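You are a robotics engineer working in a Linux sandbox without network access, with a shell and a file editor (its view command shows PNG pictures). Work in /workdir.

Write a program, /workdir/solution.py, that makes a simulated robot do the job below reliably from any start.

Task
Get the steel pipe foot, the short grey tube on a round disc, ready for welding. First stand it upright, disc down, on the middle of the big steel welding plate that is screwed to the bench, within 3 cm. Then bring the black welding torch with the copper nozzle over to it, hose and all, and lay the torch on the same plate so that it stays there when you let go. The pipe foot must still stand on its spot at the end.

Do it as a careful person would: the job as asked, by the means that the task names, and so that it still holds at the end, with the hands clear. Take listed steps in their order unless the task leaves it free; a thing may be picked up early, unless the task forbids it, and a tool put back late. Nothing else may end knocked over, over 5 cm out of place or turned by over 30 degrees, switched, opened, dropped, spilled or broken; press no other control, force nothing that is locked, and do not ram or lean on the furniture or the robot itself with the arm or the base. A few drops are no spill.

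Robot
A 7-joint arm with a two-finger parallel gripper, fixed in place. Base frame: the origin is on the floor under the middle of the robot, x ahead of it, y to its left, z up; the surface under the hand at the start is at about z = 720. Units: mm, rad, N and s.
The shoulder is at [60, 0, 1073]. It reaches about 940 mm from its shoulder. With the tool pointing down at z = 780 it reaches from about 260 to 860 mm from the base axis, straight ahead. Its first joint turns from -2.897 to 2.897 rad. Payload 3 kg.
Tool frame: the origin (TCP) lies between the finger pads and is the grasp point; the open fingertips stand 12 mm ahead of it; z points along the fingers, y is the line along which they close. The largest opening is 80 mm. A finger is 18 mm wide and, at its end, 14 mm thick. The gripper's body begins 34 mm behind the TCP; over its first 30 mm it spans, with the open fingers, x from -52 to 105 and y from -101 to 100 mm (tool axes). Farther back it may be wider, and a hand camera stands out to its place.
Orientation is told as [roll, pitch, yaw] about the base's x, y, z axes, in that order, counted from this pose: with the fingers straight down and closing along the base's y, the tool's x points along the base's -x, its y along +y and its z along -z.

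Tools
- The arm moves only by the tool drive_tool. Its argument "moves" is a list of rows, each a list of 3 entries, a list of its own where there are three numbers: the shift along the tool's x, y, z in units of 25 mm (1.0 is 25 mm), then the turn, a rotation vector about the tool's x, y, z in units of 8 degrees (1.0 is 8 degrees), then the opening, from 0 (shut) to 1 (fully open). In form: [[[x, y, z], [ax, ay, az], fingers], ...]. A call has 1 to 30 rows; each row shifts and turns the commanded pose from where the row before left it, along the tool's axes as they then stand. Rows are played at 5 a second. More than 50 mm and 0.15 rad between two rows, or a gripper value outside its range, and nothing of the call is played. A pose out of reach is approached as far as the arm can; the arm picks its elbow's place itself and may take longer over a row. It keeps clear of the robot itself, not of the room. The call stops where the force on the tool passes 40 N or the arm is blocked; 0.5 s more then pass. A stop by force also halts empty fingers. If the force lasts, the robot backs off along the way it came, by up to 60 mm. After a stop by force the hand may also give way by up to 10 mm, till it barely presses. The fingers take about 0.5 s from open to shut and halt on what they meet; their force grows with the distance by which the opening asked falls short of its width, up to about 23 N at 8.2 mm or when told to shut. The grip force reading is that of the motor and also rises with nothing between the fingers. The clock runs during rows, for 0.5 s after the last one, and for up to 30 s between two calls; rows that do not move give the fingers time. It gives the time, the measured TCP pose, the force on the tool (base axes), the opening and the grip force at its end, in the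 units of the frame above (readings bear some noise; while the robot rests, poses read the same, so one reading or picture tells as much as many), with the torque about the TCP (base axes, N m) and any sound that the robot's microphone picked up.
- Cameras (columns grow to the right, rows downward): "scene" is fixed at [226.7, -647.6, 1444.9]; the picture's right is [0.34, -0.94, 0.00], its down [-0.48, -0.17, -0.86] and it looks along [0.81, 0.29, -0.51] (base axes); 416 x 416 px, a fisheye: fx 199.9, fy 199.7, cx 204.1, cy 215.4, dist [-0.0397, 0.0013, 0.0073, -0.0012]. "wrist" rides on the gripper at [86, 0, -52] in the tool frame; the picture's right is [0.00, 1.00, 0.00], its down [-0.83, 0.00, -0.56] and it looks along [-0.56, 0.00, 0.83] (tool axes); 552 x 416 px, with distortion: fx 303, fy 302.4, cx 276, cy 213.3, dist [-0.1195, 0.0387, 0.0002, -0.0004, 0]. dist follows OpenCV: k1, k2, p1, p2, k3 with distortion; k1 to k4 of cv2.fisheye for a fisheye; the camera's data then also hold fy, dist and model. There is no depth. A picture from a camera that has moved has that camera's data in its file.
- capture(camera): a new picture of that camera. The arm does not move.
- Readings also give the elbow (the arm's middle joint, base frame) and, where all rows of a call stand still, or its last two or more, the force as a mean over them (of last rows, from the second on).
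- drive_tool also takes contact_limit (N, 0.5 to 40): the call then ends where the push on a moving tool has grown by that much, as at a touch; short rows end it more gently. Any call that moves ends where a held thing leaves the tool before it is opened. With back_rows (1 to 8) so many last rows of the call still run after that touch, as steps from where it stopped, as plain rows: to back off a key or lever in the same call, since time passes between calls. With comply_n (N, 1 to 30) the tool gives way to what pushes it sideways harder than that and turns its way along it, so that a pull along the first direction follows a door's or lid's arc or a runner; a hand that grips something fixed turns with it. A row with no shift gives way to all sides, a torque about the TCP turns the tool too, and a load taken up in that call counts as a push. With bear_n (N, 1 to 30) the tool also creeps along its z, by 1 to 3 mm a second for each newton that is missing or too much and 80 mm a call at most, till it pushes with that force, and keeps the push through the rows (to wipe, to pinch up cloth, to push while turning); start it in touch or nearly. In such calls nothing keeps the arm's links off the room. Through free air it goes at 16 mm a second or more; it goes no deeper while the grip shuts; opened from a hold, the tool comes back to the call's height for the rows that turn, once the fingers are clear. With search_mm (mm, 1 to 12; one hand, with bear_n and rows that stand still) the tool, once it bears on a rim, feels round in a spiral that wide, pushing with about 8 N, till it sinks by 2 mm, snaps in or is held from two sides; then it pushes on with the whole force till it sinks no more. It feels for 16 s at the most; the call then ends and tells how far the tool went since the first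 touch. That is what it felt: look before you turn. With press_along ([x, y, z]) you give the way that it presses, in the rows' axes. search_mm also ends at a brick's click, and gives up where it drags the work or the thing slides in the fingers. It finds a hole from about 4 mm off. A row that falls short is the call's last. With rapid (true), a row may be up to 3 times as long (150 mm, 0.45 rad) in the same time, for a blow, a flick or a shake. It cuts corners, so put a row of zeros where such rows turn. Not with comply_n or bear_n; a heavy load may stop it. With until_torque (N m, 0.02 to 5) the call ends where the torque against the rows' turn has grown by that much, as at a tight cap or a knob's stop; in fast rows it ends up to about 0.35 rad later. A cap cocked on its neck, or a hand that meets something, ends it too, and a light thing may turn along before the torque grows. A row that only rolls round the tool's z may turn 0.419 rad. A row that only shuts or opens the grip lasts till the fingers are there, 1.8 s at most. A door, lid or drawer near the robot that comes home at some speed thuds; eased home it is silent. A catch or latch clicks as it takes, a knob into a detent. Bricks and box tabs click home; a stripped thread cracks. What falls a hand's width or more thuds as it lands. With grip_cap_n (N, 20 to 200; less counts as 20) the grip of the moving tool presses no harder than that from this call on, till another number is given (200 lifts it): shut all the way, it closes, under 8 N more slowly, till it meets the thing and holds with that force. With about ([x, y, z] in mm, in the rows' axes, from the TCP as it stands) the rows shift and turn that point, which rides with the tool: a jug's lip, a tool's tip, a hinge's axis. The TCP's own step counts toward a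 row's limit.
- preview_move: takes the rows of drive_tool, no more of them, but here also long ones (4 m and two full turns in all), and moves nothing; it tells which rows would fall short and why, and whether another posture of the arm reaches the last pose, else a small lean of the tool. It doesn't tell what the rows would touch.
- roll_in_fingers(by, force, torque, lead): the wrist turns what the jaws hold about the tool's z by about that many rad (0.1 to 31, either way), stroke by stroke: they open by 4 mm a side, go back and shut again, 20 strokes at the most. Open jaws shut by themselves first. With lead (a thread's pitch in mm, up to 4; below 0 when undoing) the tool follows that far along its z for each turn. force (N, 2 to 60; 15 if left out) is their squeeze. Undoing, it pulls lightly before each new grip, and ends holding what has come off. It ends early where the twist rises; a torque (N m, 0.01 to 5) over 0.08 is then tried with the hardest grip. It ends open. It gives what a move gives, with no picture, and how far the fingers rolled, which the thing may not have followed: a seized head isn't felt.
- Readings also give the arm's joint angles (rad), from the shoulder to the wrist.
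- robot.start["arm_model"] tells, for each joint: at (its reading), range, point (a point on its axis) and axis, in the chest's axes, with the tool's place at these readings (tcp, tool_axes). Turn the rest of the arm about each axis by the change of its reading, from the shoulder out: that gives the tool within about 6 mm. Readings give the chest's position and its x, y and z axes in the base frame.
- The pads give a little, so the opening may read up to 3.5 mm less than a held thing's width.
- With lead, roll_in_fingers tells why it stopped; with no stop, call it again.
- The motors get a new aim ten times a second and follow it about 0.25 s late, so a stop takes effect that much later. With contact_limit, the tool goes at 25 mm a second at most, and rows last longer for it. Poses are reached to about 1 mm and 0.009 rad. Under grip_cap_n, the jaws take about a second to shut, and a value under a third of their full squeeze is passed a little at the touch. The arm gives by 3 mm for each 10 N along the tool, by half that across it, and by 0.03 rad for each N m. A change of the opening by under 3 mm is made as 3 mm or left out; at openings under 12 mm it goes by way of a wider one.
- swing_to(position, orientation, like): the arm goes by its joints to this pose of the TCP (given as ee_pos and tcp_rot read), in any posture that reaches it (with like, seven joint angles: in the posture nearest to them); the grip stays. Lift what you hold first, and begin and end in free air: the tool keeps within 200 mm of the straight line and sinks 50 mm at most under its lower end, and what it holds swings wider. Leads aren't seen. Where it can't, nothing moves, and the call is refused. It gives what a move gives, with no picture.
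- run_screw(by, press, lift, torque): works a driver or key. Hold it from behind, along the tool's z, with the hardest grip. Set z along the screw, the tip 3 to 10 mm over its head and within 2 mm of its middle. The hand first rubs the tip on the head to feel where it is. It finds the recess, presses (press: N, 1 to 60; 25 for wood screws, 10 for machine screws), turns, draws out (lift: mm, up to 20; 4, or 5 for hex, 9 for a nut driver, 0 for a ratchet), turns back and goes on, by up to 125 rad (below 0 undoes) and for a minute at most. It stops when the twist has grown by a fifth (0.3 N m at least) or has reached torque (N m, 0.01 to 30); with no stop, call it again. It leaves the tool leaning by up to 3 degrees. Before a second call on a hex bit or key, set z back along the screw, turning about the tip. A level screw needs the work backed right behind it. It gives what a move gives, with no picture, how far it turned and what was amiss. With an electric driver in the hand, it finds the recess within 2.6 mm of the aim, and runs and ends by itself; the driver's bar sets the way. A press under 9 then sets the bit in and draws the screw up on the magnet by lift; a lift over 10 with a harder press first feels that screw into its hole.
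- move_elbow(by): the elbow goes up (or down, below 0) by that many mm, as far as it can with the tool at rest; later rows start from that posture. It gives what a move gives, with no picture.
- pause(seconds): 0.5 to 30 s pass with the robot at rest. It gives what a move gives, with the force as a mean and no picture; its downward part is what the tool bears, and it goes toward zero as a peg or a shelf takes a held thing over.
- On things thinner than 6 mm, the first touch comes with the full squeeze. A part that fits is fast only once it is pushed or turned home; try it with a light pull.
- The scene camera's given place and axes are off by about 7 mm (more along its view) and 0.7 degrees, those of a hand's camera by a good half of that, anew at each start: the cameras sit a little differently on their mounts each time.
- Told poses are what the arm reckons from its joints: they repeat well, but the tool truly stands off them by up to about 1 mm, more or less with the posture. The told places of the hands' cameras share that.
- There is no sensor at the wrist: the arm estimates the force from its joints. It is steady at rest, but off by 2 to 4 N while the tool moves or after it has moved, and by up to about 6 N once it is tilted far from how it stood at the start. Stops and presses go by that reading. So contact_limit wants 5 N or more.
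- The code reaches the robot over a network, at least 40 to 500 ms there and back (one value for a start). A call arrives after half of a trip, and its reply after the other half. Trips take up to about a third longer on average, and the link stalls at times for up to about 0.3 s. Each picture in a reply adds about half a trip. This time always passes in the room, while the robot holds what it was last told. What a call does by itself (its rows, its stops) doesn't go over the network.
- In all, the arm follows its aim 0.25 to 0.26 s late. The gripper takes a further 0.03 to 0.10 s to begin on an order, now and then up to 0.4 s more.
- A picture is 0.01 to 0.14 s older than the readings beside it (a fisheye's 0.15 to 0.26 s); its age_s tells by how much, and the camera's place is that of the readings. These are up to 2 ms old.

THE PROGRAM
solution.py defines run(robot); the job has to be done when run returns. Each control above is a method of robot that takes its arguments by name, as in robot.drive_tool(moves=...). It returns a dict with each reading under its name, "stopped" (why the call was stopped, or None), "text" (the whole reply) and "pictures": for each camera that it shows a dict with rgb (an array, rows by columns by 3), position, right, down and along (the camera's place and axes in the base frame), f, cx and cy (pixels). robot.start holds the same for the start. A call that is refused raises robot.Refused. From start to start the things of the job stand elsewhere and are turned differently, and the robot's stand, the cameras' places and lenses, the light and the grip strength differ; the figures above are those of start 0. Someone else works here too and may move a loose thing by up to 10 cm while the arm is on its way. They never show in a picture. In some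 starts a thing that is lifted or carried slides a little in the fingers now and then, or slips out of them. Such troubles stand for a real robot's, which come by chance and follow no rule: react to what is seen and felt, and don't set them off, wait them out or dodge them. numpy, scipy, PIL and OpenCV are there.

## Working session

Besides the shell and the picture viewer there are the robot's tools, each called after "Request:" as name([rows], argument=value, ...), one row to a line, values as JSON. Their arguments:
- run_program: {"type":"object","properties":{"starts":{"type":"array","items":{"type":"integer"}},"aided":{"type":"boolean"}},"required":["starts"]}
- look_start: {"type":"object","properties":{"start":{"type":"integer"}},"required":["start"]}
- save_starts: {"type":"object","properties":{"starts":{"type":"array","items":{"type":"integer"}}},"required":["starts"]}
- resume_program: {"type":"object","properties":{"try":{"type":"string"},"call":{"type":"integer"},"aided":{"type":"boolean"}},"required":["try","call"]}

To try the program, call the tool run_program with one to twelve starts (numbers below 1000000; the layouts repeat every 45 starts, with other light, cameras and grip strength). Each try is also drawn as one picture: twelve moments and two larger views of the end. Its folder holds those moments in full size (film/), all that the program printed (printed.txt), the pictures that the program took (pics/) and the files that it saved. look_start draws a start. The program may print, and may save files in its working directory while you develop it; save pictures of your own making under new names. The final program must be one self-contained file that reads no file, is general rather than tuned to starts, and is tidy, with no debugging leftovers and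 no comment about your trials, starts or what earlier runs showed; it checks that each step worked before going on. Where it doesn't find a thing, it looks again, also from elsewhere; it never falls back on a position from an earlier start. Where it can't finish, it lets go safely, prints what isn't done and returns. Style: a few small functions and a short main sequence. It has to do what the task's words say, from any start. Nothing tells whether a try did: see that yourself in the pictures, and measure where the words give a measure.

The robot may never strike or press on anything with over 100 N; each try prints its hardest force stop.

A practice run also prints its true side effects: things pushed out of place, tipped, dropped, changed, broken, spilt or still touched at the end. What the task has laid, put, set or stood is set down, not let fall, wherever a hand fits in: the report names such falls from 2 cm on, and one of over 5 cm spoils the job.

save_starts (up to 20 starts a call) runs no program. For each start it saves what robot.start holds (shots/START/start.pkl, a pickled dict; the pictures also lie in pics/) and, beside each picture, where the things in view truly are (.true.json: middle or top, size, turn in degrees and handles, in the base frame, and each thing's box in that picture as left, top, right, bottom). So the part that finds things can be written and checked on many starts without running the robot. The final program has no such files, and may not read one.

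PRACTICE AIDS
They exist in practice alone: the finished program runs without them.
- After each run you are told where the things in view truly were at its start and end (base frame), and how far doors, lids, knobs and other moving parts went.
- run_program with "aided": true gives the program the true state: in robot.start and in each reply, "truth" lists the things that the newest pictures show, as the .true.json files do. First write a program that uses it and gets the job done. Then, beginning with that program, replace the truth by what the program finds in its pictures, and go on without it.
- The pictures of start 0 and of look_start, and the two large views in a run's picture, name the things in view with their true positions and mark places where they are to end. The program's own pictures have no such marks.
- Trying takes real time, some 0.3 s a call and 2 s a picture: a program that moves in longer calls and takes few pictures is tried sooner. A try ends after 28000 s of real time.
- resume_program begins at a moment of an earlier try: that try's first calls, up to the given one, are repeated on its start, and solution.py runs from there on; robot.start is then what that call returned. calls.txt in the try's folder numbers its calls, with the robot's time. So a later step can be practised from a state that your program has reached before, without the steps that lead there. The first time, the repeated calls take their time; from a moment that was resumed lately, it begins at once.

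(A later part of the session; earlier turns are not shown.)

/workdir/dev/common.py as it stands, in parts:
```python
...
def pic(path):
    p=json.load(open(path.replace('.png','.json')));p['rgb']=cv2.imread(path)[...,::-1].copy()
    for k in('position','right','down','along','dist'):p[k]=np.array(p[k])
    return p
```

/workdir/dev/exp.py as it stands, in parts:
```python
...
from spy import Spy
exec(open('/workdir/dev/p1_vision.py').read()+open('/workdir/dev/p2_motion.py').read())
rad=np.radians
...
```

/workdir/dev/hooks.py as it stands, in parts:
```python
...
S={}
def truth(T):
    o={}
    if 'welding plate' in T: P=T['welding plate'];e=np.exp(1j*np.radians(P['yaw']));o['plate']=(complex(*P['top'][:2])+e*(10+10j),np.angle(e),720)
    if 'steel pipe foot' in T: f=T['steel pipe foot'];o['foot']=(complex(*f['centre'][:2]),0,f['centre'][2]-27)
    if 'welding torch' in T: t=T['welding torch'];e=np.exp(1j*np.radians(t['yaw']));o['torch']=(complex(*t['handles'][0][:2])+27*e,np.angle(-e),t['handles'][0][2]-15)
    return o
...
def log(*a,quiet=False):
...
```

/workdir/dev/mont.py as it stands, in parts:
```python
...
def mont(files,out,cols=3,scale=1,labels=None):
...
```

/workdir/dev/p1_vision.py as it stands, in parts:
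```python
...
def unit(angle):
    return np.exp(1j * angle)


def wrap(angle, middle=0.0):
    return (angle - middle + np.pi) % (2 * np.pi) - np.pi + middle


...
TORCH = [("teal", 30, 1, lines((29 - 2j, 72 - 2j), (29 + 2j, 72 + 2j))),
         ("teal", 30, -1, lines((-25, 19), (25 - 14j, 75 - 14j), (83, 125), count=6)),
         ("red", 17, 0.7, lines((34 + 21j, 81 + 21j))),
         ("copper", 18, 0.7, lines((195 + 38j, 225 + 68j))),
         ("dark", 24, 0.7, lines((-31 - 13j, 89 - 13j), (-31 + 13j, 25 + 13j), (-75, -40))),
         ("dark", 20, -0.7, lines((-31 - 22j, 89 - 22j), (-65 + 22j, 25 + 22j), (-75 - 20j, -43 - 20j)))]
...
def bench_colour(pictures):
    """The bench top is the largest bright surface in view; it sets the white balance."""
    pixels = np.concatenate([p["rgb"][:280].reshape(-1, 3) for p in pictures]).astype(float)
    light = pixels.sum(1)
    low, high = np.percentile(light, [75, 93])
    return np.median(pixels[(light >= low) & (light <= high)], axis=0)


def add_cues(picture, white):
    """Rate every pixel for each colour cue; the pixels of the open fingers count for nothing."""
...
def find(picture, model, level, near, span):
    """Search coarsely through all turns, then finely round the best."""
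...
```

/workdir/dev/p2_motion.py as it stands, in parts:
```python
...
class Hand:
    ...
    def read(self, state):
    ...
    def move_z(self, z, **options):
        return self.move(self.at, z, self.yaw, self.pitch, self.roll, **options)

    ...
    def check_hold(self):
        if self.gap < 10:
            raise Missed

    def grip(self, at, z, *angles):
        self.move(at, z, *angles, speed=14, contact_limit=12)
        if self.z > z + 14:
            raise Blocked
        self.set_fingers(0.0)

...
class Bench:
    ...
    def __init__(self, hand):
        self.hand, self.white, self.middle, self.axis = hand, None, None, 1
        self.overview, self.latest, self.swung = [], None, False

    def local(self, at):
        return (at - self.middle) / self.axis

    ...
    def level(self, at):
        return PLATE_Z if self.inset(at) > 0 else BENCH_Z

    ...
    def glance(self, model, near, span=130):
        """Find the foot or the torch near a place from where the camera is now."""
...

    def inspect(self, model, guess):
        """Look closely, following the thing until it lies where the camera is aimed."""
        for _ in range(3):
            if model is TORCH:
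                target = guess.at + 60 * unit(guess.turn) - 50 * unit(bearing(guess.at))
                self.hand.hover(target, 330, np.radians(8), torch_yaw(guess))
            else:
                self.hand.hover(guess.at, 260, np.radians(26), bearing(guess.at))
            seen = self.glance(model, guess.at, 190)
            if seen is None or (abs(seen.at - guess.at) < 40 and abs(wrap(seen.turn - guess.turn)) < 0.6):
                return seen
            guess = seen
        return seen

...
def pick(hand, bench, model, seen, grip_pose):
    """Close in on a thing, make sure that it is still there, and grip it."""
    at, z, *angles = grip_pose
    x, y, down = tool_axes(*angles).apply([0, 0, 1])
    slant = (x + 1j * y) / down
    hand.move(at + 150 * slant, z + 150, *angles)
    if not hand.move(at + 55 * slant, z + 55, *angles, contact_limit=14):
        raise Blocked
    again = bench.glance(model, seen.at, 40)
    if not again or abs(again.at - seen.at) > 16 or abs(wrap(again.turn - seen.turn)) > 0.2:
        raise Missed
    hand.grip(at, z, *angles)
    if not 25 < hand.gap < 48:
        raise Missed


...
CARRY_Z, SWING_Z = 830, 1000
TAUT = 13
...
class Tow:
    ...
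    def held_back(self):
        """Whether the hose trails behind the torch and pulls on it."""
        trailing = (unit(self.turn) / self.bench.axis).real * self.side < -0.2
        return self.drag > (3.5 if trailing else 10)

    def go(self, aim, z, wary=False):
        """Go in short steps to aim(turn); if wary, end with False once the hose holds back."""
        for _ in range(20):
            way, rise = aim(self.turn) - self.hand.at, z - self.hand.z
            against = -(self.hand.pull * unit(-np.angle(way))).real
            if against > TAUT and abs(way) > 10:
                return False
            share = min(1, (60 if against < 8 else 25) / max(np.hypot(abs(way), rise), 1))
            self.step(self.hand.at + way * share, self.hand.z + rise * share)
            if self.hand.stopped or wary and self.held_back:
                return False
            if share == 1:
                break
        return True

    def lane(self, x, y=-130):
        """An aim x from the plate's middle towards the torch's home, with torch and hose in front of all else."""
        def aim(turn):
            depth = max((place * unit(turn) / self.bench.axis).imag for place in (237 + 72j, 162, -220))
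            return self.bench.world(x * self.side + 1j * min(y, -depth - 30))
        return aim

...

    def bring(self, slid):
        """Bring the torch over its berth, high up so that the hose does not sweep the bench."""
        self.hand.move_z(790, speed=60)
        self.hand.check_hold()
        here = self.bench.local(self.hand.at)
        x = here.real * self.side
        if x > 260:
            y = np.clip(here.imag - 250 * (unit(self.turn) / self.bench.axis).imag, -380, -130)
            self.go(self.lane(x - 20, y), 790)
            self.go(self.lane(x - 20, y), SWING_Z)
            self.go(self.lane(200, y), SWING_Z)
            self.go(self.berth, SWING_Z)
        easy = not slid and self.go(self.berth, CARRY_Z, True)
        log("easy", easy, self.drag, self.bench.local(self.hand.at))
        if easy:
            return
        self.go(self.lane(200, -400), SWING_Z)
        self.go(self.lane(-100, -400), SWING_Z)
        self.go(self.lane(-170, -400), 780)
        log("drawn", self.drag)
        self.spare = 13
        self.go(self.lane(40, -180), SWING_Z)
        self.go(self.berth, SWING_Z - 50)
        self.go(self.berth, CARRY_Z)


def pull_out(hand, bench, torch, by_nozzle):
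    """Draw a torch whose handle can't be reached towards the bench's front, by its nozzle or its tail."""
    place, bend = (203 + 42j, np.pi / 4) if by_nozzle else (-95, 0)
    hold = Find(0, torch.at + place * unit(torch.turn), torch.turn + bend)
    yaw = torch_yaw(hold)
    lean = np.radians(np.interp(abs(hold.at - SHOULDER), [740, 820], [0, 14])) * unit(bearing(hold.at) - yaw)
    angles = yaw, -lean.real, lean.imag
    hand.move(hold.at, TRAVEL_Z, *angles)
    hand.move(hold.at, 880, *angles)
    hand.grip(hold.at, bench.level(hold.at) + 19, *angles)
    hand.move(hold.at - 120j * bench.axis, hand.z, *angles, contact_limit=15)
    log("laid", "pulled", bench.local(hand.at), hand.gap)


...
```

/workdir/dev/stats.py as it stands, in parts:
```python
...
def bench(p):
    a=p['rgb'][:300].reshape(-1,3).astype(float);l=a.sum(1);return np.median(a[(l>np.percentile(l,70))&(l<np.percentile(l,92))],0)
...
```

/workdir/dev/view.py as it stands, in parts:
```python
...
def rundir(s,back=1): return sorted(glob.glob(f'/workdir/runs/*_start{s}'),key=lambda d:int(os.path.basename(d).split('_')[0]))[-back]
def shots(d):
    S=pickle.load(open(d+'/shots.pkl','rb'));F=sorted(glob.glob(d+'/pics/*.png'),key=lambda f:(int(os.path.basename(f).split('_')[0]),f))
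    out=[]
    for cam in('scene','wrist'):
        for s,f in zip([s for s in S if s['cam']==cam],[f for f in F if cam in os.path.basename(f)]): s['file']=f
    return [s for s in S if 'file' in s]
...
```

View /workdir/dev/t.png

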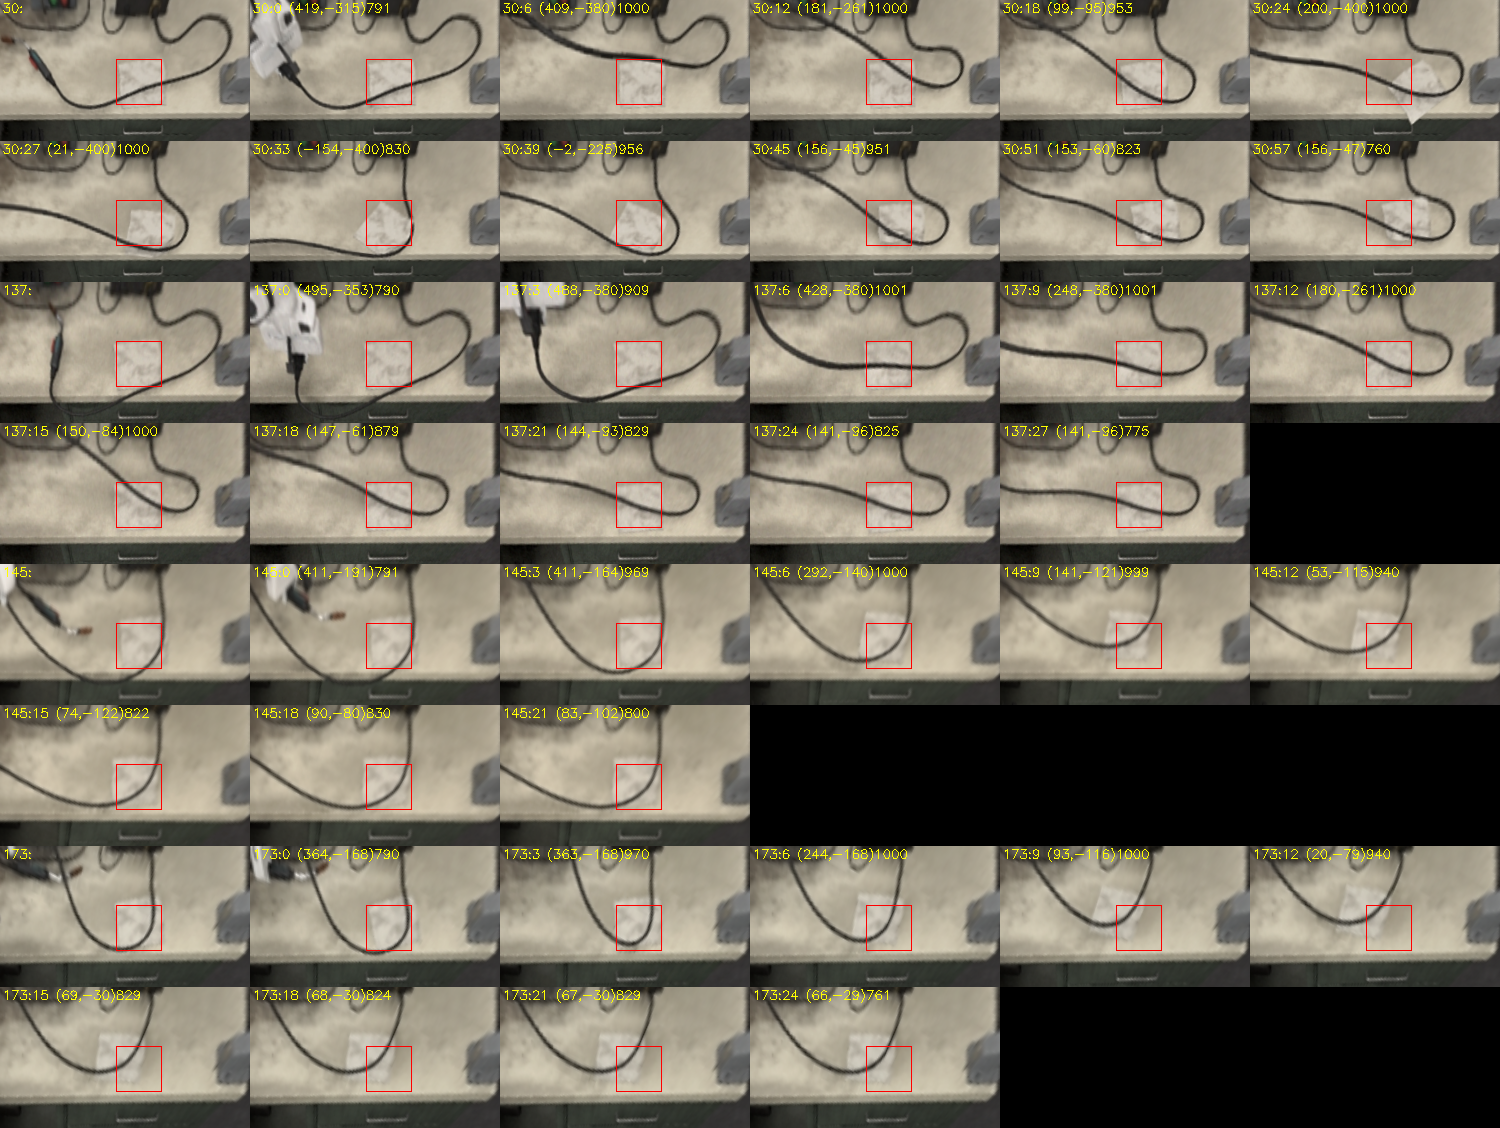

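```bash
cd /workdir/dev; python3 - <<'E'
s=open('p2_motion.py').read()
s=s.replace("""        easy = not slid and self.go(self.berth, CARRY_Z, True)
""","""        easy = not slid and self.go(self.berth, CARRY_Z) and not self.held_back
""")
open('p2_motion.py','w').write(s)
E
cat > variant.py <<'E'
import hooks
def apply(G,start): hooks.S['film']=4
E
./build
```

```text
(no output)
```

Request:
run_program(starts=[30,16,1,5,8,12,33,39], aided=true)

```text
start 30: the program ran to its end; ended at 139 s after 94 calls; force stops 0; side effects: none; picture: runs/040_start30/film.png
truly, at the start (base frame, mm): steel pipe foot middle [385.0, 264.0, 747.0], turned -77.0 degrees; welding plate top [537.0, 594.0, 732.0], turned -45.0 degrees; welding torch middle [660.0, 192.0, 735.0], turned -99.0 degrees
truly, at the end (base frame, mm): steel pipe foot middle [544.0, 596.0, 759.0], turned -65.0 degrees; welding plate top [537.0, 594.0, 732.0], turned -45.0 degrees; welding torch middle [497.0, 493.0, 747.0], turned -79.0 degrees
truly, parts that move: torch trigger slides from 0 (shut) to 5 (open) mm: -0 at the start, -0 to -0 on the way, -0 at the end; drive wheel turns from 0 (shut) to 360 (open) degrees: 0 at the start, 0 to 0 on the way, 0 at the end; bench grinder start button slides from 0 (shut) to 5 (open) mm: -0 at the start, -0 to -0 on the way, -0 at the end; bench grinder stop button slides from 0 (shut) to 5 (open) mm: -0 at the start, -0 to -0 on the way, -0 at the end

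start 16: the program ran to its end; ended at 541 s after 293 calls; force stops 0; side effects: none; picture: runs/040_start16/film.png
truly, at the start (base frame, mm): steel pipe foot middle [493.0, 354.0, 747.0], turned 33.0 degrees; welding plate top [537.0, 665.0, 732.0], turned -45.0 degrees; welding torch middle [702.0, 79.0, 735.0], turned 51.0 degrees
truly, at the end (base frame, mm): steel pipe foot middle [549.0, 665.0, 759.0], turned 48.0 degrees; welding plate top [537.0, 665.0, 732.0], turned -45.0 degrees; welding torch middle [558.0, 497.0, 747.0], turned -16.0 degrees
truly, parts that move: drive wheel turns from 0 (shut) to 360 (open) degrees: 0 at the start, 0 to 0 on the way, 0 at the end; torch trigger slides from 0 (shut) to 5 (open) mm: -0 at the start, -0 to 0.2 on the way, -0 at the end; bench grinder start button slides from 0 (shut) to 5 (open) mm: -0 at the start, -0 to -0 on the way, -0 at the end; bench grinder stop button slides from 0 (shut) to 5 (open) mm: -0 at the start, -0 to -0 on the way, -0 at the end; upper bench drawer slides from 0 (shut) to 360 (open) mm: 0 at the start, 0 to 0 on the way, 0 at the end
Not done: the torch does not lie on the plate.

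start 1: the program ran to its end; ended at 214 s after 132 calls; force stops 0; side effects: none; picture: runs/040_start1/film.png
truly, at the start (base frame, mm): steel pipe foot middle [475.0, -86.0, 747.0], turned 86.0 degrees; welding plate top [750.0, 90.0, 732.0], turned -90.0 degrees; welding torch middle [458.0, -373.0, 735.0], turned -7.0 degrees; torch trigger middle [479.0, -367.0, 735.0], slid to -0.0 (shut 0.0, open 5.0); earth magnet middle [848.0, -76.0, 755.0], turned -115.0 degrees
truly, at the end (base frame, mm): steel pipe foot middle [759.0, 87.0, 759.0], turned 105.0 degrees; welding plate top [750.0, 90.0, 732.0], turned -90.0 degrees; welding torch middle [661.0, -27.0, 747.0], turned -65.0 degrees
truly, parts that move: torch trigger slides from 0 (shut) to 5 (open) mm: -0 at the start, -0 to -0 on the way, -0 at the end; bench grinder start button slides from 0 (shut) to 5 (open) mm: -0 at the start, -0 to -0 on the way, -0 at the end; drive wheel turns from 0 (shut) to 360 (open) degrees: 0 at the start, 0 to 0 on the way, 0 at the end; bench grinder stop button slides from 0 (shut) to 5 (open) mm: -0 at the start, -0 to -0 on the way, -0 at the end; bench scale tare button slides from 0 (shut) to 2 (open) mm: -0 at the start, -0 to -0 on the way, -0 at the end

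start 5: the program ran to its end; ended at 174 s after 118 calls; force stops 0; side effects: none; picture: runs/040_start5/film.png
truly, at the start (base frame, mm): steel pipe foot middle [327.0, 266.0, 747.0], turned -102.0 degrees; welding plate top [467.0, 665.0, 732.0], turned -45.0 degrees; welding torch middle [586.0, 258.0, 735.0], turned -41.0 degrees; torch trigger middle [607.0, 251.0, 735.0], slid to -0.0 (shut 0.0, open 5.0)
truly, at the end (base frame, mm): steel pipe foot middle [472.0, 664.0, 759.0], turned -89.0 degrees; welding plate top [467.0, 665.0, 732.0], turned -45.0 degrees; welding torch middle [460.0, 514.0, 747.0], turned -59.0 degrees
truly, parts that move: torch trigger slides from 0 (shut) to 5 (open) mm: -0 at the start, -0 to -0 on the way, -0 at the end; drive wheel turns from 0 (shut) to 360 (open) degrees: 0 at the start, 0 to 0 on the way, 0 at the end; bench grinder start button slides from 0 (shut) to 5 (open) mm: -0 at the start, -0 to -0 on the way, -0 at the end

start 8: the program ran to its end; ended at 413 s after 181 calls; force stops 0; side effects: none; picture: runs/040_start8/film.png
truly, at the start (base frame, mm): steel pipe foot middle [487.0, 304.0, 747.0], turned -25.0 degrees; welding plate top [466.0, 594.0, 732.0], turned -45.0 degrees; welding torch middle [774.0, 28.0, 735.0], turned 61.0 degrees; torch trigger middle [776.0, 50.0, 735.0], slid to -0.0 (shut 0.0, open 5.0)
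truly, at the end (base frame, mm): steel pipe foot middle [480.0, 592.0, 759.0], turned -5.0 degrees; welding plate top [466.0, 594.0, 732.0], turned -45.0 degrees; welding torch middle [655.0, 219.0, 761.0], turned 72.0 degrees
truly, parts that move: torch trigger slides from 0 (shut) to 5 (open) mm: -0 at the start, -0 to -0 on the way, -0 at the end; drive wheel turns from 0 (shut) to 360 (open) degrees: 0 at the start, 0 to 0 on the way, 0 at the end; bench grinder stop button slides from 0 (shut) to 5 (open) mm: -0 at the start, -0 to -0 on the way, -0 at the end; welder power switch turns from 0 (shut) to 90 (open) degrees: 90 at the start, 90 to 90 on the way, 90 at the end; bench grinder start button slides from 0 (shut) to 5 (open) mm: -0 at the start, -0 to -0 on the way, -0 at the end; spool lid turns from 0 (shut) to 100 (open) degrees: -0 at the start, -0 to -0 on the way, -0 at the end; upper bench drawer slides from 0 (shut) to 360 (open) mm: 0 at the start, 0 to 0 on the way, 0 at the end
Not done: the torch does not lie on the plate.

start 12: the program ran to its end; ended at 147 s after 107 calls; force stops 0; side effects: none; picture: runs/040_start12/film.png
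truly, at the start (base frame, mm): steel pipe foot middle [271.0, 262.0, 747.0], turned 154.0 degrees; welding plate top [502.0, 559.0, 732.0], turned -45.0 degrees; welding torch middle [563.0, 147.0, 735.0], turned 18.0 degrees; torch trigger middle [579.0, 161.0, 735.0], slid to -0.0 (shut 0.0, open 5.0); earth magnet middle [689.0, 511.0, 755.0], turned -70.0 degrees
truly, at the end (base frame, mm): steel pipe foot middle [502.0, 561.0, 759.0], turned 155.0 degrees; welding plate top [502.0, 559.0, 732.0], turned -45.0 degrees; welding torch middle [520.0, 410.0, 747.0], turned -15.0 degrees
truly, parts that move: torch trigger slides from 0 (shut) to 5 (open) mm: -0 at the start, -0 to -0 on the way, -0 at the end; drive wheel turns from 0 (shut) to 360 (open) degrees: 0 at the start, 0 to 0 on the way, 0 at the end; bench grinder start button slides from 0 (shut) to 5 (open) mm: -0 at the start, -0 to -0 on the way, -0 at the end; bench grinder stop button slides from 0 (shut) to 5 (open) mm: -0 at the start, -0 to -0 on the way, -0 at the end

start 33: the program ran to its end; ended at 122 s after 84 calls; force stops 0; side effects: none; picture: runs/040_start33/film.png
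truly, at the start (base frame, mm): steel pipe foot middle [373.0, 334.0, 747.0], turned 7.0 degrees; welding plate top [502.0, 629.0, 732.0], turned -45.0 degrees; welding torch middle [710.0, 24.0, 735.0], turned -37.0 degrees
truly, at the end (base frame, mm): steel pipe foot middle [508.0, 632.0, 759.0], turned 15.0 degrees; welding plate top [502.0, 629.0, 732.0], turned -45.0 degrees; welding torch middle [500.0, 482.0, 747.0], turned -60.0 degrees
truly, parts that move: drive wheel turns from 0 (shut) to 360 (open) degrees: 0 at the start, 0 to 0 on the way, 0 at the end; current dial turns from -60 (shut) to 60 (open) degrees: 0 at the start, 0 to 0 on the way, 0 at the end; torch trigger slides from 0 (shut) to 5 (open) mm: -0 at the start, -0 to -0 on the way, -0 at the end; bench grinder stop button slides from 0 (shut) to 5 (open) mm: -0 at the start, -0 to -0 on the way, -0 at the end; spool lid turns from 0 (shut) to 100 (open) degrees: -0 at the start, -0 to -0 on the way, -0 at the end

start 39: the program ran to its end; ended at 286 s after 159 calls; force stops 0; side effects: none; picture: runs/040_start39/film.png
truly, at the start (base frame, mm): steel pipe foot middle [400.0, 419.0, 747.0], turned 11.0 degrees; welding plate top [502.0, 700.0, 732.0], turned -45.0 degrees; welding torch middle [728.0, 309.0, 735.0], turned -84.0 degrees; torch trigger middle [739.0, 290.0, 735.0], slid to -0.0 (shut 0.0, open 5.0)
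truly, at the end (base frame, mm): steel pipe foot middle [503.0, 705.0, 759.0], turned 17.0 degrees; welding plate top [502.0, 700.0, 732.0], turned -45.0 degrees; welding torch middle [523.0, 498.0, 750.0], turned -69.0 degrees
truly, parts that move: torch trigger slides from 0 (shut) to 5 (open) mm: -0 at the start, -0 to -0 on the way, -0 at the end; drive wheel turns from 0 (shut) to 360 (open) degrees: 0 at the start, 0 to 0 on the way, 0 at the end; welder power switch turns from 0 (shut) to 90 (open) degrees: 90 at the start, 90 to 90 on the way, 90 at the end; bench grinder start button slides from 0 (shut) to 5 (open) mm: -0 at the start, -0 to -0 on the way, -0 at the end; bench grinder stop button slides from 0 (shut) to 5 (open) mm: -0 at the start, -0 to -0 on the way, -0 at the end; current dial turns from -60 (shut) to 60 (open) degrees: 0 at the start, 0 to 0 on the way, 0 at the end; trigger mode switch turns from 0 (shut) to 90 (open) degrees: 0 at the start, 0 to 0 on the way, 0 at the end
Not done: the torch does not lie on the plate.
```

```bash
cd /workdir/dev; ./res 30 16 1 5 8 12 33 39
```

```text
== 30: [grip (430,-251) z720 t-54];easy True 1.7 (98,-115);laid (84,-123) 751 t -30 2.5 -0.15 34.0;margin 10.4;END [grip (113,-127) t-34 centre (33,-110)];rag (31,2) a-9; el1163
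== 16: [grip (484,-236) z720 t96];easy True 3.0 (145,-20);laid (149,-21) 771 t 35 -1.0 0.55 34.4;[grip (296,-117) z756 t88 tilt26];slipped Missed (291,-118) 792 [grip (296,-117) z756 t88 tilt26 centre (320,-195)];[grip (296,-117) z756 t88 tilt26];slipped Missed (295,-118) 792 [grip (296,-117) z756 t88 tilt26 centre (320,-195)];[grip (296,-117) z756 t88 tilt26];slipped Missed (294,-117) 792 [grip (296,-117) z756 t88 tilt26 centre (320,-195)];[grip (296,-117) z756 t88 tilt26];slipped Missed (294,-117) 792 [grip (296,-117) z756 t88 tilt26 centre (320,-195)];[grip (296,-117) z756 t88 tilt26];slipped Missed (295,-118) 792 [grip (296,-117) z756 t88 tilt26 centre (320,-195)];[grip (296,-117) z756 t88 tilt26];slipped Missed (294,-117) 792 [grip (296,-117) z756 t88 tilt26 centre (320,-195)];[grip (296,-117) z756 t88 tilt26];slipped Missed (294,-118) 792 [grip (296,-117) z756 t88 tilt26 centre (320,-195)];[grip (296,-117) z756 t88 tilt26];slipped Blocked (297,-109) 760 [grip (298,-112) z748 t87 tilt30 centre (322,-190)];[grip (298,-116) z755 t88 tilt27]; el1103
== 1: [grip (432,-223) z720 t83];easy False 4.8 (150,-18);drawn 5.3;laid (159,-39) 752 t 26 3.4 0.15 34.0;margin 10.4;END [grip (163,-40) t25 centre (107,-99)];rag (-29,-6) a13; el1200
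== 5: [grip (435,-179) z720 t4];easy False 4.0 (155,-59);drawn 3.5;laid (163,-111) 749 t -15 1.8 -0.04 33.8;margin 5.6;END [grip (173,-111) t-14 centre (92,-122)];rag (-37,6) a2; el1091
== 8: [grip (559,-128) z721 t106 tilt1];easy True 2.4 (143,-24);laid (145,-19) 767 t 58 3.0 0.26 34.0;[grip (331,-82) z743 t121 tilt35];slipped Missed (315,-84) 745 [grip (330,-82) z738 t115 tilt43 centre (382,-145)];[grip (332,-83) z743 t119 tilt36];slipped Missed (319,-86) 745 [grip (331,-82) z738 t113 tilt42 centre (382,-146)];[grip (330,-83) z743 t118 tilt36];slipped Missed (317,-86) 748 [grip (330,-83) z740 t116 tilt32 centre (388,-142)];[grip (325,-84) z744 t116 tilt35];slipped Missed (312,-87) 745 [grip (327,-82) z738 t111 tilt41 centre (377,-148)];[grip (327,-83) z744 t116 tilt35];slipped Missed (314,-85) 745 [grip (329,-82) z738 t111 tilt43 centre (377,-147)];[grip (328,-84) z744 t116 tilt35];slipped Missed (308,-98) 796 [grip (328,-84) z744 t116 tilt35 centre (385,-142)];[grip (328,-84) z744 t116 tilt35];slipped Missed (306,-97) 797 [grip (328,-84) z744 t116 tilt35 centre (385,-142)];[grip (328,-84) z744 t116 tilt35];slipped Missed (314,-86) 745 [grip (329,-82) z738 t111 tilt42 centre (379,-147)];[grip (328,-83) z744 t117 tilt35]; el1160
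== 12: [grip (332,-178) z720 t63];easy False 5.8 (155,-51);drawn 15.8;laid (159,-36) 750 t 30 0.92 0.05 33.9;margin 7.1;END [grip (160,-40) t30 centre (108,-103)];rag (-9,-1) a4; el1136
== 33: [grip (636,-251) z720 t8];easy True 3.0 (159,-99);laid (155,-102) 749 t -15 1.9 -0.03 33.8;margin 2.1;END [grip (174,-107) t-15 centre (93,-115)];rag (6,-7) a12; el1169
== 39: laid refused it found no way there; nothing moved [grip (504,-151) z720 t-39 centre (426,-127) foot (117,-281)];[grip (504,-151) z720 t-39];easy True 2.4 (155,-119);laid (156,-114) 753 t -21 2.7 -0.04 33.9;margin -60 [grip (229,-142) t-24 tilt3 centre (148,-138)];slipped Missed (238,-144) 793 [grip (229,-142) t-24 tilt3 centre (148,-138)];margin -59 [grip (229,-142) t-24 tilt3 centre (148,-138)];slipped Missed (236,-143) 793 [grip (229,-142) t-24 tilt3 centre (148,-138)];margin -60 [grip (229,-142) t-24 tilt3 centre (148,-138)];slipped Missed (236,-144) 792 [grip (229,-142) t-24 tilt3 centre (148,-138)];margin -60 [grip (229,-142) t-24 tilt3 centre (148,-138)];slipped Missed (238,-143) 792 [grip (229,-142) t-24 tilt3 centre (148,-138)];margin -60 [grip (229,-142) t-24 tilt3 centre (148,-138)];slipped Missed (236,-143) 792 [grip (229,-142) t-24 tilt3 centre (148,-138)];margin -58 [grip (229,-142) t-24 tilt3 centre (148,-138)];slipped Missed (236,-143) 791 [grip (229,-142) t-24 tilt3 centre (148,-138)];margin -60 [grip (229,-142) t-24 tilt3 centre (148,-138)];slipped Missed (236,-144) 792 [grip (229,-142) t-24 tilt3 centre (148,-138)];margin -59 [grip (229,-142) t-24 tilt3 centre (148,-138)];slipped Missed (236,-143) 792 [grip (229,-142) t-24 tilt3 centre (148,-138)]; el1097
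```

```bash
cd /workdir/dev; for s in 16 8 39; do d=$(ls -d ../runs/*_start$s | sort -V | tail -1); echo "== $s"; grep -A14 "RESULT laid (" $d/log.txt | grep "glance" | head -3; grep -B3 "slipped" $d/log.txt | sed -n 1,4p | cut -c1-150; done; python3 - <<'E'
from view import *
ims=[];L=[]
for s in (16,8,39):
    S=[x for x in shots(rundir(s)) if x['cam']=='wrist']
    Z=[i for i,x in enumerate(S) if x['last']['ee_pos'][2]<815]
    i=Z[3];ims+=[S[i-1]['file'],S[i]['file']];L+=[s,s]
mont(ims,'t.png',3,.7,L)
E
```

```text
== 16
RESULT glance torch s1.28 err(12,28)-7
RESULT glance torch s2.55 err(-2,-1)-0
RESULT glance torch s2.65 err(-6,-1)-0
164s  drive_tool [664, 362, 887] [0, -8, 43] F [0.7, -0.5, -0.1] M [0.13, -0.07, -0.08] g 79.7 q 0.6,0.6,-0.0,1.7,0.1,0.7,-0.3  el 1281   | T [658, 35
168s  drive_tool [673, 370, 792] [0, -8, 43] F [0.8, -0.9, -0.3] M [0.03, 0.02, -0.25] g 79.7 q 0.6,0.8,-0.0,1.6,0.1,0.6,-0.3  el 1224   | T [658, 355
RESULT glance torch s1.54 err(0,10)-7
RESULT slipped Missed (291,-118) 792 [grip (296,-117) z756 t88 tilt26 centre (320,-195) foot (-2,-2) tilt0]
== 8
RESULT glance torch s0.98 err(-6,-11)-171
RESULT glance torch s2.65 err(-4,7)-2
RESULT glance torch s1.67 err(3,11)7
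141s  drive_tool [652, 310, 746] [-12, -6, 74] F [0.8, 2.1, 4.6] M [0.02, 0.02, 0.09] g 79.7 q 0.5,0.8,-0.1,1.8,-0.1,0.3,-0.7  el 1230   | T [652, 274
146s  drive_tool [652, 310, 745] [-12, -6, 74] F [2.9, 0.2, 2.2] M [0.48, -0.13, 0.18] g 51.6 q 0.5,0.8,-0.1,1.8,-0.1,0.3,-0.7  el 1230   | T [646, 27
RESULT slipped Missed (315,-84) 745 [grip (330,-82) z738 t115 tilt43 centre (382,-145) foot (1,-2) tilt0]
== 39
RESULT glance torch s2.63 err(-1,4)2
RESULT glance torch s2.79 err(-1,4)2
RESULT glance torch s1.76 err(21,1)2
138s  drive_tool [577, 431, 886] [0, -2, 113] F [-0.7, -0.2, -0.8] M [0.04, 0.07, 0.07] g 80.1 q 0.6,0.6,0.1,1.7,-0.0,0.8,-1.3  el 1291   | T [568, 46
144s  drive_tool [576, 433, 793] [0, -3, 113] F [-0.3, 1.6, 0.1] M [-0.27, 0.18, 0.18] g 80.1 q 0.6,0.8,0.1,1.7,-0.0,0.7,-1.3  el 1245   | T [568, 463
RESULT glance torch s1.76 err(21,1)2
RESULT slipped Missed (238,-144) 793 [grip (229,-142) z732 t-24 tilt3 centre (148,-138) foot (-13,-6) tilt0]Traceback (most recent call last):
  File "<stdin>", line 5, in <module>
TypeError: 'NoneType' object is not subscriptable
```

View /workdir/dev/t.png

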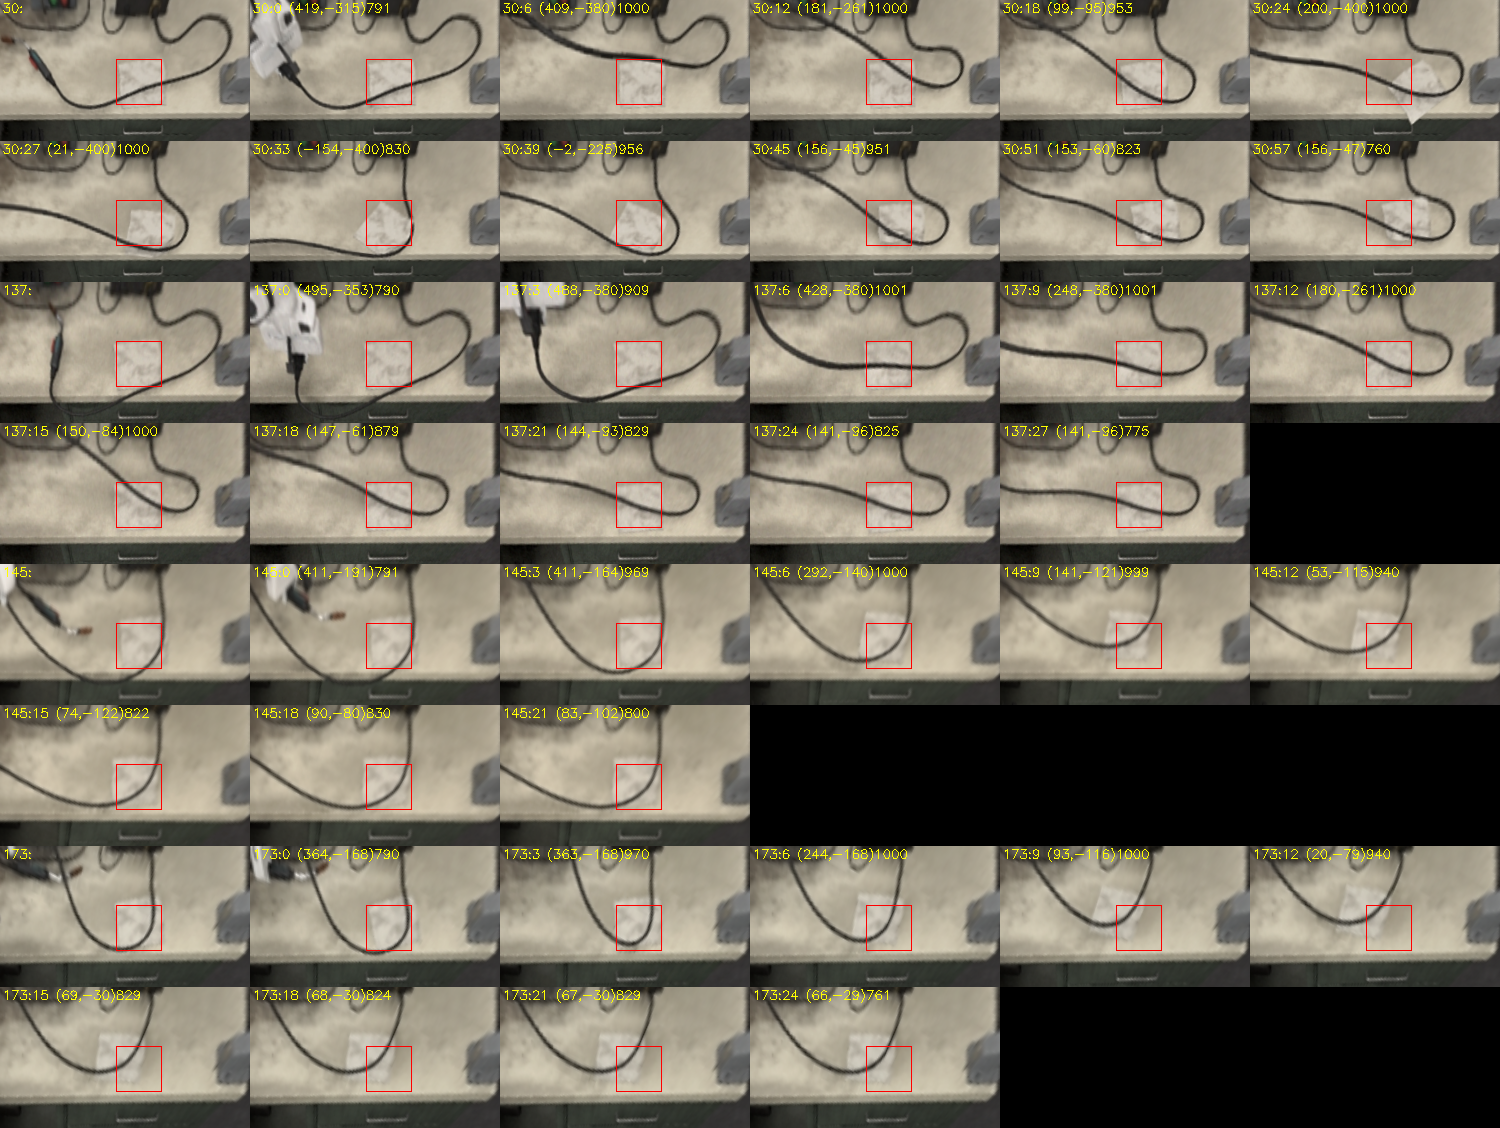

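```bash
cd /workdir/dev; python3 - <<'E'
from view import *
ims=[];L=[]
for s in (16,8,39):
    S=[x for x in shots(rundir(s)) if x['cam']=='wrist']
    Z=[i for i,x in enumerate(S) if x['last'] and x['last']['ee_pos'][2]<815]
    i=Z[3];ims+=[S[i-1]['file'],S[i]['file']];L+=[s,s]
mont(ims[::2]+ims[1::2],'t1.png',3,.7,L[::2]*2)
E
```

```text
(no output)
```

View /workdir/dev/t1.png

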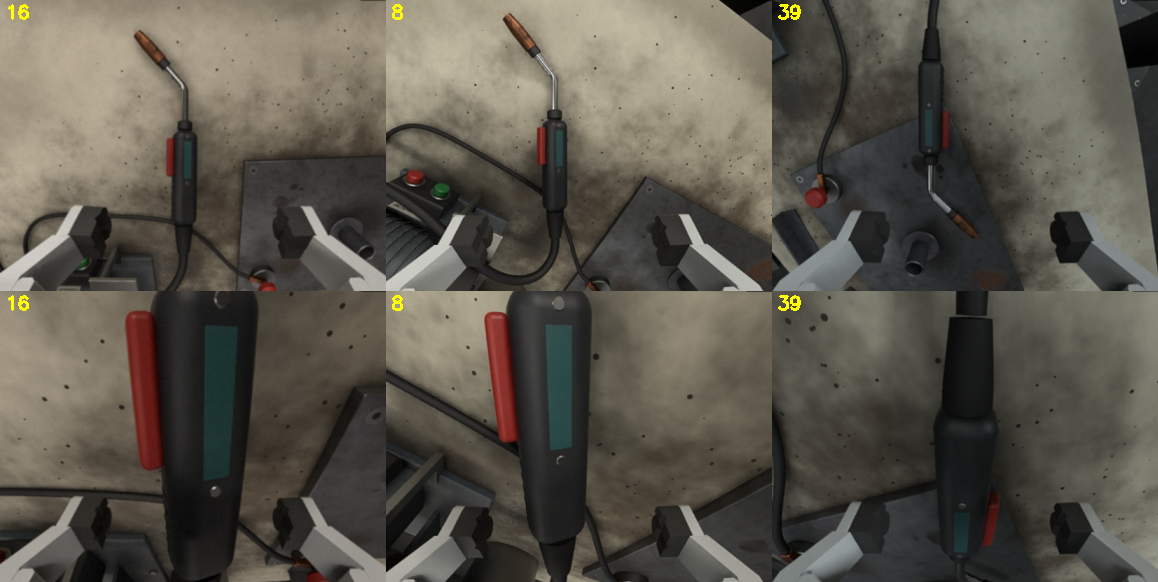

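```bash
cd /workdir/dev; cat > rise.py <<'E'
from view import *
import p1_vision as V, hooks
for d in sys.argv[1:]:
    d=glob.glob(f'/workdir/runs/{d}')[0];S=[x for x in shots(d) if x['cam']=='wrist']
    white=V.bench_colour([pic(x['file']) for x in S[1:4]]);n=0;last=None
    for i,x in enumerate(S):
        if not x['last'] or x['last']['ee_pos'][2]>815: continue
        tr=hooks.truth(x['truth'])
        if 'torch' not in tr: continue
        at,turn,z=tr['torch']
        if abs(complex(*x['last']['ee_pos'][:2])-at)>45 or last and abs(at-last)<6: continue
        last=at;p=V.add_cues(pic(x['file']),white);o=[]
        for lev in (720,732,744,756,768):
            f=V.find(p,V.TORCH,lev,at,40);e=(f.at-at)/np.exp(1j*turn);o.append((f.score,lev,e))
        b=max(o,key=lambda k:k[0])
        print(d[14:],f"z{z:.0f} tilt{x['truth']['welding torch']['tilt']}",' '.join(f"{k[0]:.2f}" for k in o),f"best {b[1]} err({b[2].real:.0f},{b[2].imag:.0f})")
E
python3 rise.py 040_start{16,8,39,1,5,12,30,33} 039_start{145,173,137} 037_start152 030_start42 025_start42 034_start{36,40,44}
```

```text
040_start16 z720 tilt0 2.37 2.10 1.60 1.12 0.81 best 720 err(4,-0)
040_start16 z756 tilt26 1.55 1.70 1.82 1.82 1.50 best 756 err(10,-4)
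040_start16 z720 tilt0 2.31 2.04 1.69 1.09 0.79 best 720 err(5,-0)
040_start16 z732 tilt0 1.74 1.74 1.76 1.60 1.49 best 744 err(-18,-0)
040_start8 z721 tilt1 2.07 2.08 1.68 1.40 0.90 best 732 err(1,5)
040_start8 z743 tilt35 1.66 1.84 1.90 1.72 1.52 best 744 err(3,6)
040_start8 z744 tilt35 1.68 1.82 1.91 1.74 1.50 best 744 err(2,5)
040_start39 z720 tilt0 2.58 2.54 2.38 1.84 0.78 best 720 err(-1,0)
040_start39 z732 tilt3 1.76 1.91 1.99 1.75 1.01 best 744 err(-17,1)
040_start1 z720 tilt0 2.34 2.01 1.62 1.01 0.74 best 720 err(2,1)
040_start5 z720 tilt0 2.20 2.20 1.99 1.69 1.12 best 732 err(-11,-2)
040_start12 z720 tilt0 2.16 1.89 1.59 1.28 0.97 best 720 err(3,2)
040_start30 z720 tilt0 2.98 2.51 2.40 1.52 0.72 best 720 err(4,1)
040_start33 z720 tilt0 2.22 2.01 1.67 1.30 0.92 best 720 err(2,-2)
039_start145 z720 tilt0 2.20 1.87 1.64 1.22 0.75 best 720 err(-1,2)
039_start173 z721 tilt5 2.06 1.97 1.61 1.09 0.89 best 720 err(-1,-4)
039_start173 z722 tilt9 2.27 2.14 1.75 1.42 0.97 best 720 err(-2,-1)
039_start137 z720 tilt0 3.06 2.53 2.32 1.16 0.67 best 720 err(3,0)
037_start152 z722 tilt2 1.88 1.76 1.38 1.29 0.83 best 720 err(3,-2)
037_start152 z739 tilt13 1.91 1.97 1.87 1.73 0.93 best 732 err(3,1)
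037_start152 z736 tilt9 1.80 1.84 1.76 1.54 0.89 best 732 err(1,-1)
030_start42 z720 tilt0 2.04 1.69 1.29 1.31 1.39 best 720 err(1,-2)
030_start42 z720 tilt0 2.17 1.90 1.29 1.40 1.32 best 720 err(-4,-4)
030_start42 z728 tilt55 2.09 1.77 1.28 1.47 1.47 best 720 err(-5,-3)
025_start42 z720 tilt0 2.05 1.70 1.30 1.34 1.42 best 720 err(-0,-0)
025_start42 z738 tilt69 1.82 1.75 1.67 1.41 1.12 best 720 err(-7,-3)
034_start36 z720 tilt0 2.03 1.87 1.73 1.48 0.82 best 720 err(-2,-2)
034_start40 z720 tilt0 2.87 2.48 2.25 1.25 0.54 best 720 err(1,0)
034_start44 z720 tilt0 2.90 2.38 2.23 1.08 0.65 best 720 err(-1,4)
```

```bash
cd /workdir/dev; cat > at200.py <<'E'
import re,glob,sys
for d in sys.argv[1:]:
    d=glob.glob(f'/workdir/runs/{d}')[0];T=open(d+'/log.txt').read()
    R=re.findall(r'step \((-?\d+),(-?\d+)\) (\d+) t (-?\d+) drag (\S+) twist (\S+)',T.split('RESULT easy')[0])
    t0=re.search(r'grip (\(\S+\)) z\d+ t(-?\d+)',T)
    a=[r for r in R if int(r[0])<215][:2]
    print(d[14:],t0[1],t0[2],'|',' '.join(f"({r[0]},{r[1]}) t{r[3]} d{r[4]} w{r[5]}" for r in a),'| berth t',R[-1][3],'d',R[-1][4])
E
python3 at200.py 040_start{16,8,39,1,5,12,30,33} 039_start{145,173,137}; for s in 3 9 21 27 29 34 42 28 13 15 20 24; do d=$(ls -d /workdir/runs/*_start$s | sort -V | tail -1); echo -n "$s: $(grep 'RESULT laid (' $d/log.txt | head -1 | cut -d' ' -f3-9 | sed 's/\[.*//') | "; done
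```

```text
040_start16 (484,-236) 96 | (200,-225) t57 d5.6 w-0.22 (183,-167) t47 d4.2 w0.00 | berth t 31 d 3.0
040_start8 (559,-128) 106 | (201,-247) t80 d6.7 w0.00 (177,-192) t80 d4.7 w-0.04 | berth t 57 d 2.4
040_start39 (504,-151) -39 | (199,-312) t0 d4.7 w-0.11 (188,-253) t-5 d3.9 w0.00 | berth t -19 d 2.4
040_start1 (432,-223) 83 | (200,-216) t55 d5.0 w-0.24 (183,-158) t44 d4.4 w-0.04 | berth t 39 d 4.8
040_start5 (435,-179) 4 | (201,-166) t13 d5.4 w0.07 (180,-111) t15 d5.2 w-0.09 | berth t 12 d 4.0
040_start12 (332,-178) 63 | (200,-132) t12 d13.9 w0.29 (170,-80) t24 d11.0 w-0.46 | berth t 23 d 5.8
040_start30 (430,-251) -54 | (200,-380) t-17 d2.8 w0.02 (181,-323) t-16 d3.1 w0.01 | berth t -24 d 1.7
040_start33 (636,-251) 8 | (200,-218) t-3 d4.6 w0.00 (181,-160) t-3 d4.6 w-0.16 | berth t -11 d 3.0
039_start145 (430,-169) 134 | (200,-129) t172 d1.9 w0.07 (141,-121) t175 d2.3 w0.27 | berth t -135 d -0.85
039_start173 (381,-87) 164 | (201,-168) t153 d1.3 w0.33 (147,-143) t168 d1.2 w-0.27 | berth t 124 d 0.39
039_start137 (506,-292) -102 | (201,-380) t-51 d1.7 w0.04 (190,-320) t-49 d1.4 w-0.03 | berth t -55 d 1.5
3: (85,-25) 749 t 118 1.7 -0.23 33.9 | 9: (87,-31) 750 t 100 1.7 0.00 33.8 | 21: (153,-45) 750 t 19 0.75 0.07 33.9 | 27: (66,-120) 751 t -155 0.50 -0.06 33.8 | 29: (93,-117) 745 t -140 0.42 0.16 37.2 | 34: (143,-24) 754 t 54 0.42 -0.02 33.8 | 42: (58,-123) 745 t -105 -0.50 -0.36 29.9 | 28: (144,-24) 753 t 57 -0.57 0.38 34.0 | 13: (75,-123) 749 t -101 0.25 -0.17 33.8 | 15: (68,-123) 750 t -101 -1.1 -0.25 33.8 | 20: (76,-123) 748 t -101 -0.85 -0.13 34.0 | 24: (132,-123) 751 t -80 -0.74 -0.09 33.9 | 
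```

```bash
cd /workdir/dev; python3 - <<'E'
s=open('p2_motion.py').read()
a=s.index("    def bring(self, slid):");b=s.index("def pull_out(")
s=s[:a]+'''    def draw_slack(self):
        """Pull more hose along the bench's front than the berth needs."""
        for x, y, z in ((200, -400, SWING_Z), (-100, -400, SWING_Z), (-170, -400, 780), (40, -180, SWING_Z)):
            self.go(self.lane(x, y), z)
        log("drawn", self.drag)
        self.spare = 13

    def bring(self, slid):
        """Bring the torch over its berth, high up so that the hose does not sweep the bench."""
        self.hand.move_z(790, speed=60)
        self.hand.check_hold()
        here = self.bench.local(self.hand.at)
        x = here.real * self.side
        y = np.clip(here.imag - 250 * (unit(self.turn) / self.bench.axis).imag, -380, -130)
        for x, z in ((x - 20, 790), (x - 20, SWING_Z), (min(x, 200), SWING_Z)):
            self.go(self.lane(x, y), z)
        log("easy", not (slid or self.held_back), self.drag, round(np.degrees(wrap(self.turn - np.angle(self.bench.axis) - np.pi))))
        if slid or self.held_back:
            self.draw_slack()
        self.go(self.berth, SWING_Z - 50)
        self.go(self.berth, CARRY_Z)


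'''+s[b:]
s=s.replace("return self.drag > (3.5 if trailing else 10)","return self.drag > (2.3 if trailing else 5)")
s=s.replace("""    def go(self, aim, z, wary=False):
        \"\"\"Go in short steps to aim(turn); if wary, end with False once the hose holds back.\"\"\"""","""    def go(self, aim, z):
        \"\"\"Go in short steps to aim(turn), or as far as the hose allows.\"\"\"""")
s=s.replace("""            if against > TAUT and abs(way) > 10:
                return False
""","""            if against > TAUT and abs(way) > 10:
                break
""")
s=s.replace("""            if self.hand.stopped or wary and self.held_back:
                return False
            if share == 1:
                break
        return True
""","""            if share == 1 or self.hand.stopped:
                break
""")
s=s.replace("self.overview, self.latest, self.swung = [], None, False","self.overview, self.latest = [], None")
# height-tolerant close look
s=s.replace('''    def inspect(self, model, guess):''','''    def rise(self, model, seen):
        """How far above its support the thing lies, if a close look shows it where it was seen before."""
        picture = self.picture()
        for rise in (0, 12, 24, 36) if model is TORCH else (0,):
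            again = find(picture, model, self.level(seen.at) + rise, seen.at, 40)
            log("glance", "torch" if model is TORCH else "foot", rise, again)
            if again.score > 1.55 and abs(again.at - seen.at) < 16 and abs(wrap(again.turn - seen.turn)) < 0.2:
                return rise
        raise Missed

    def inspect(self, model, guess):''')
a=s.index("    again = bench.glance(model, seen.at, 40)");b=s.index("    if not 25 < hand.gap < 48:")
s=s[:a]+'''    rise = bench.rise(model, seen)
    hand.grip(at + rise * slant, z + rise, *angles)
'''+s[b:]
s=s.replace("25 < hand.gap < 48","25 < hand.gap < 54")
open('p2_motion.py','w').write(s)
E
cat > variant.py <<'E'
import hooks
def apply(G,start): hooks.S['film']=4 if start in (30,127,49,35) else 0
E
./build
```

```text
(no output)
```

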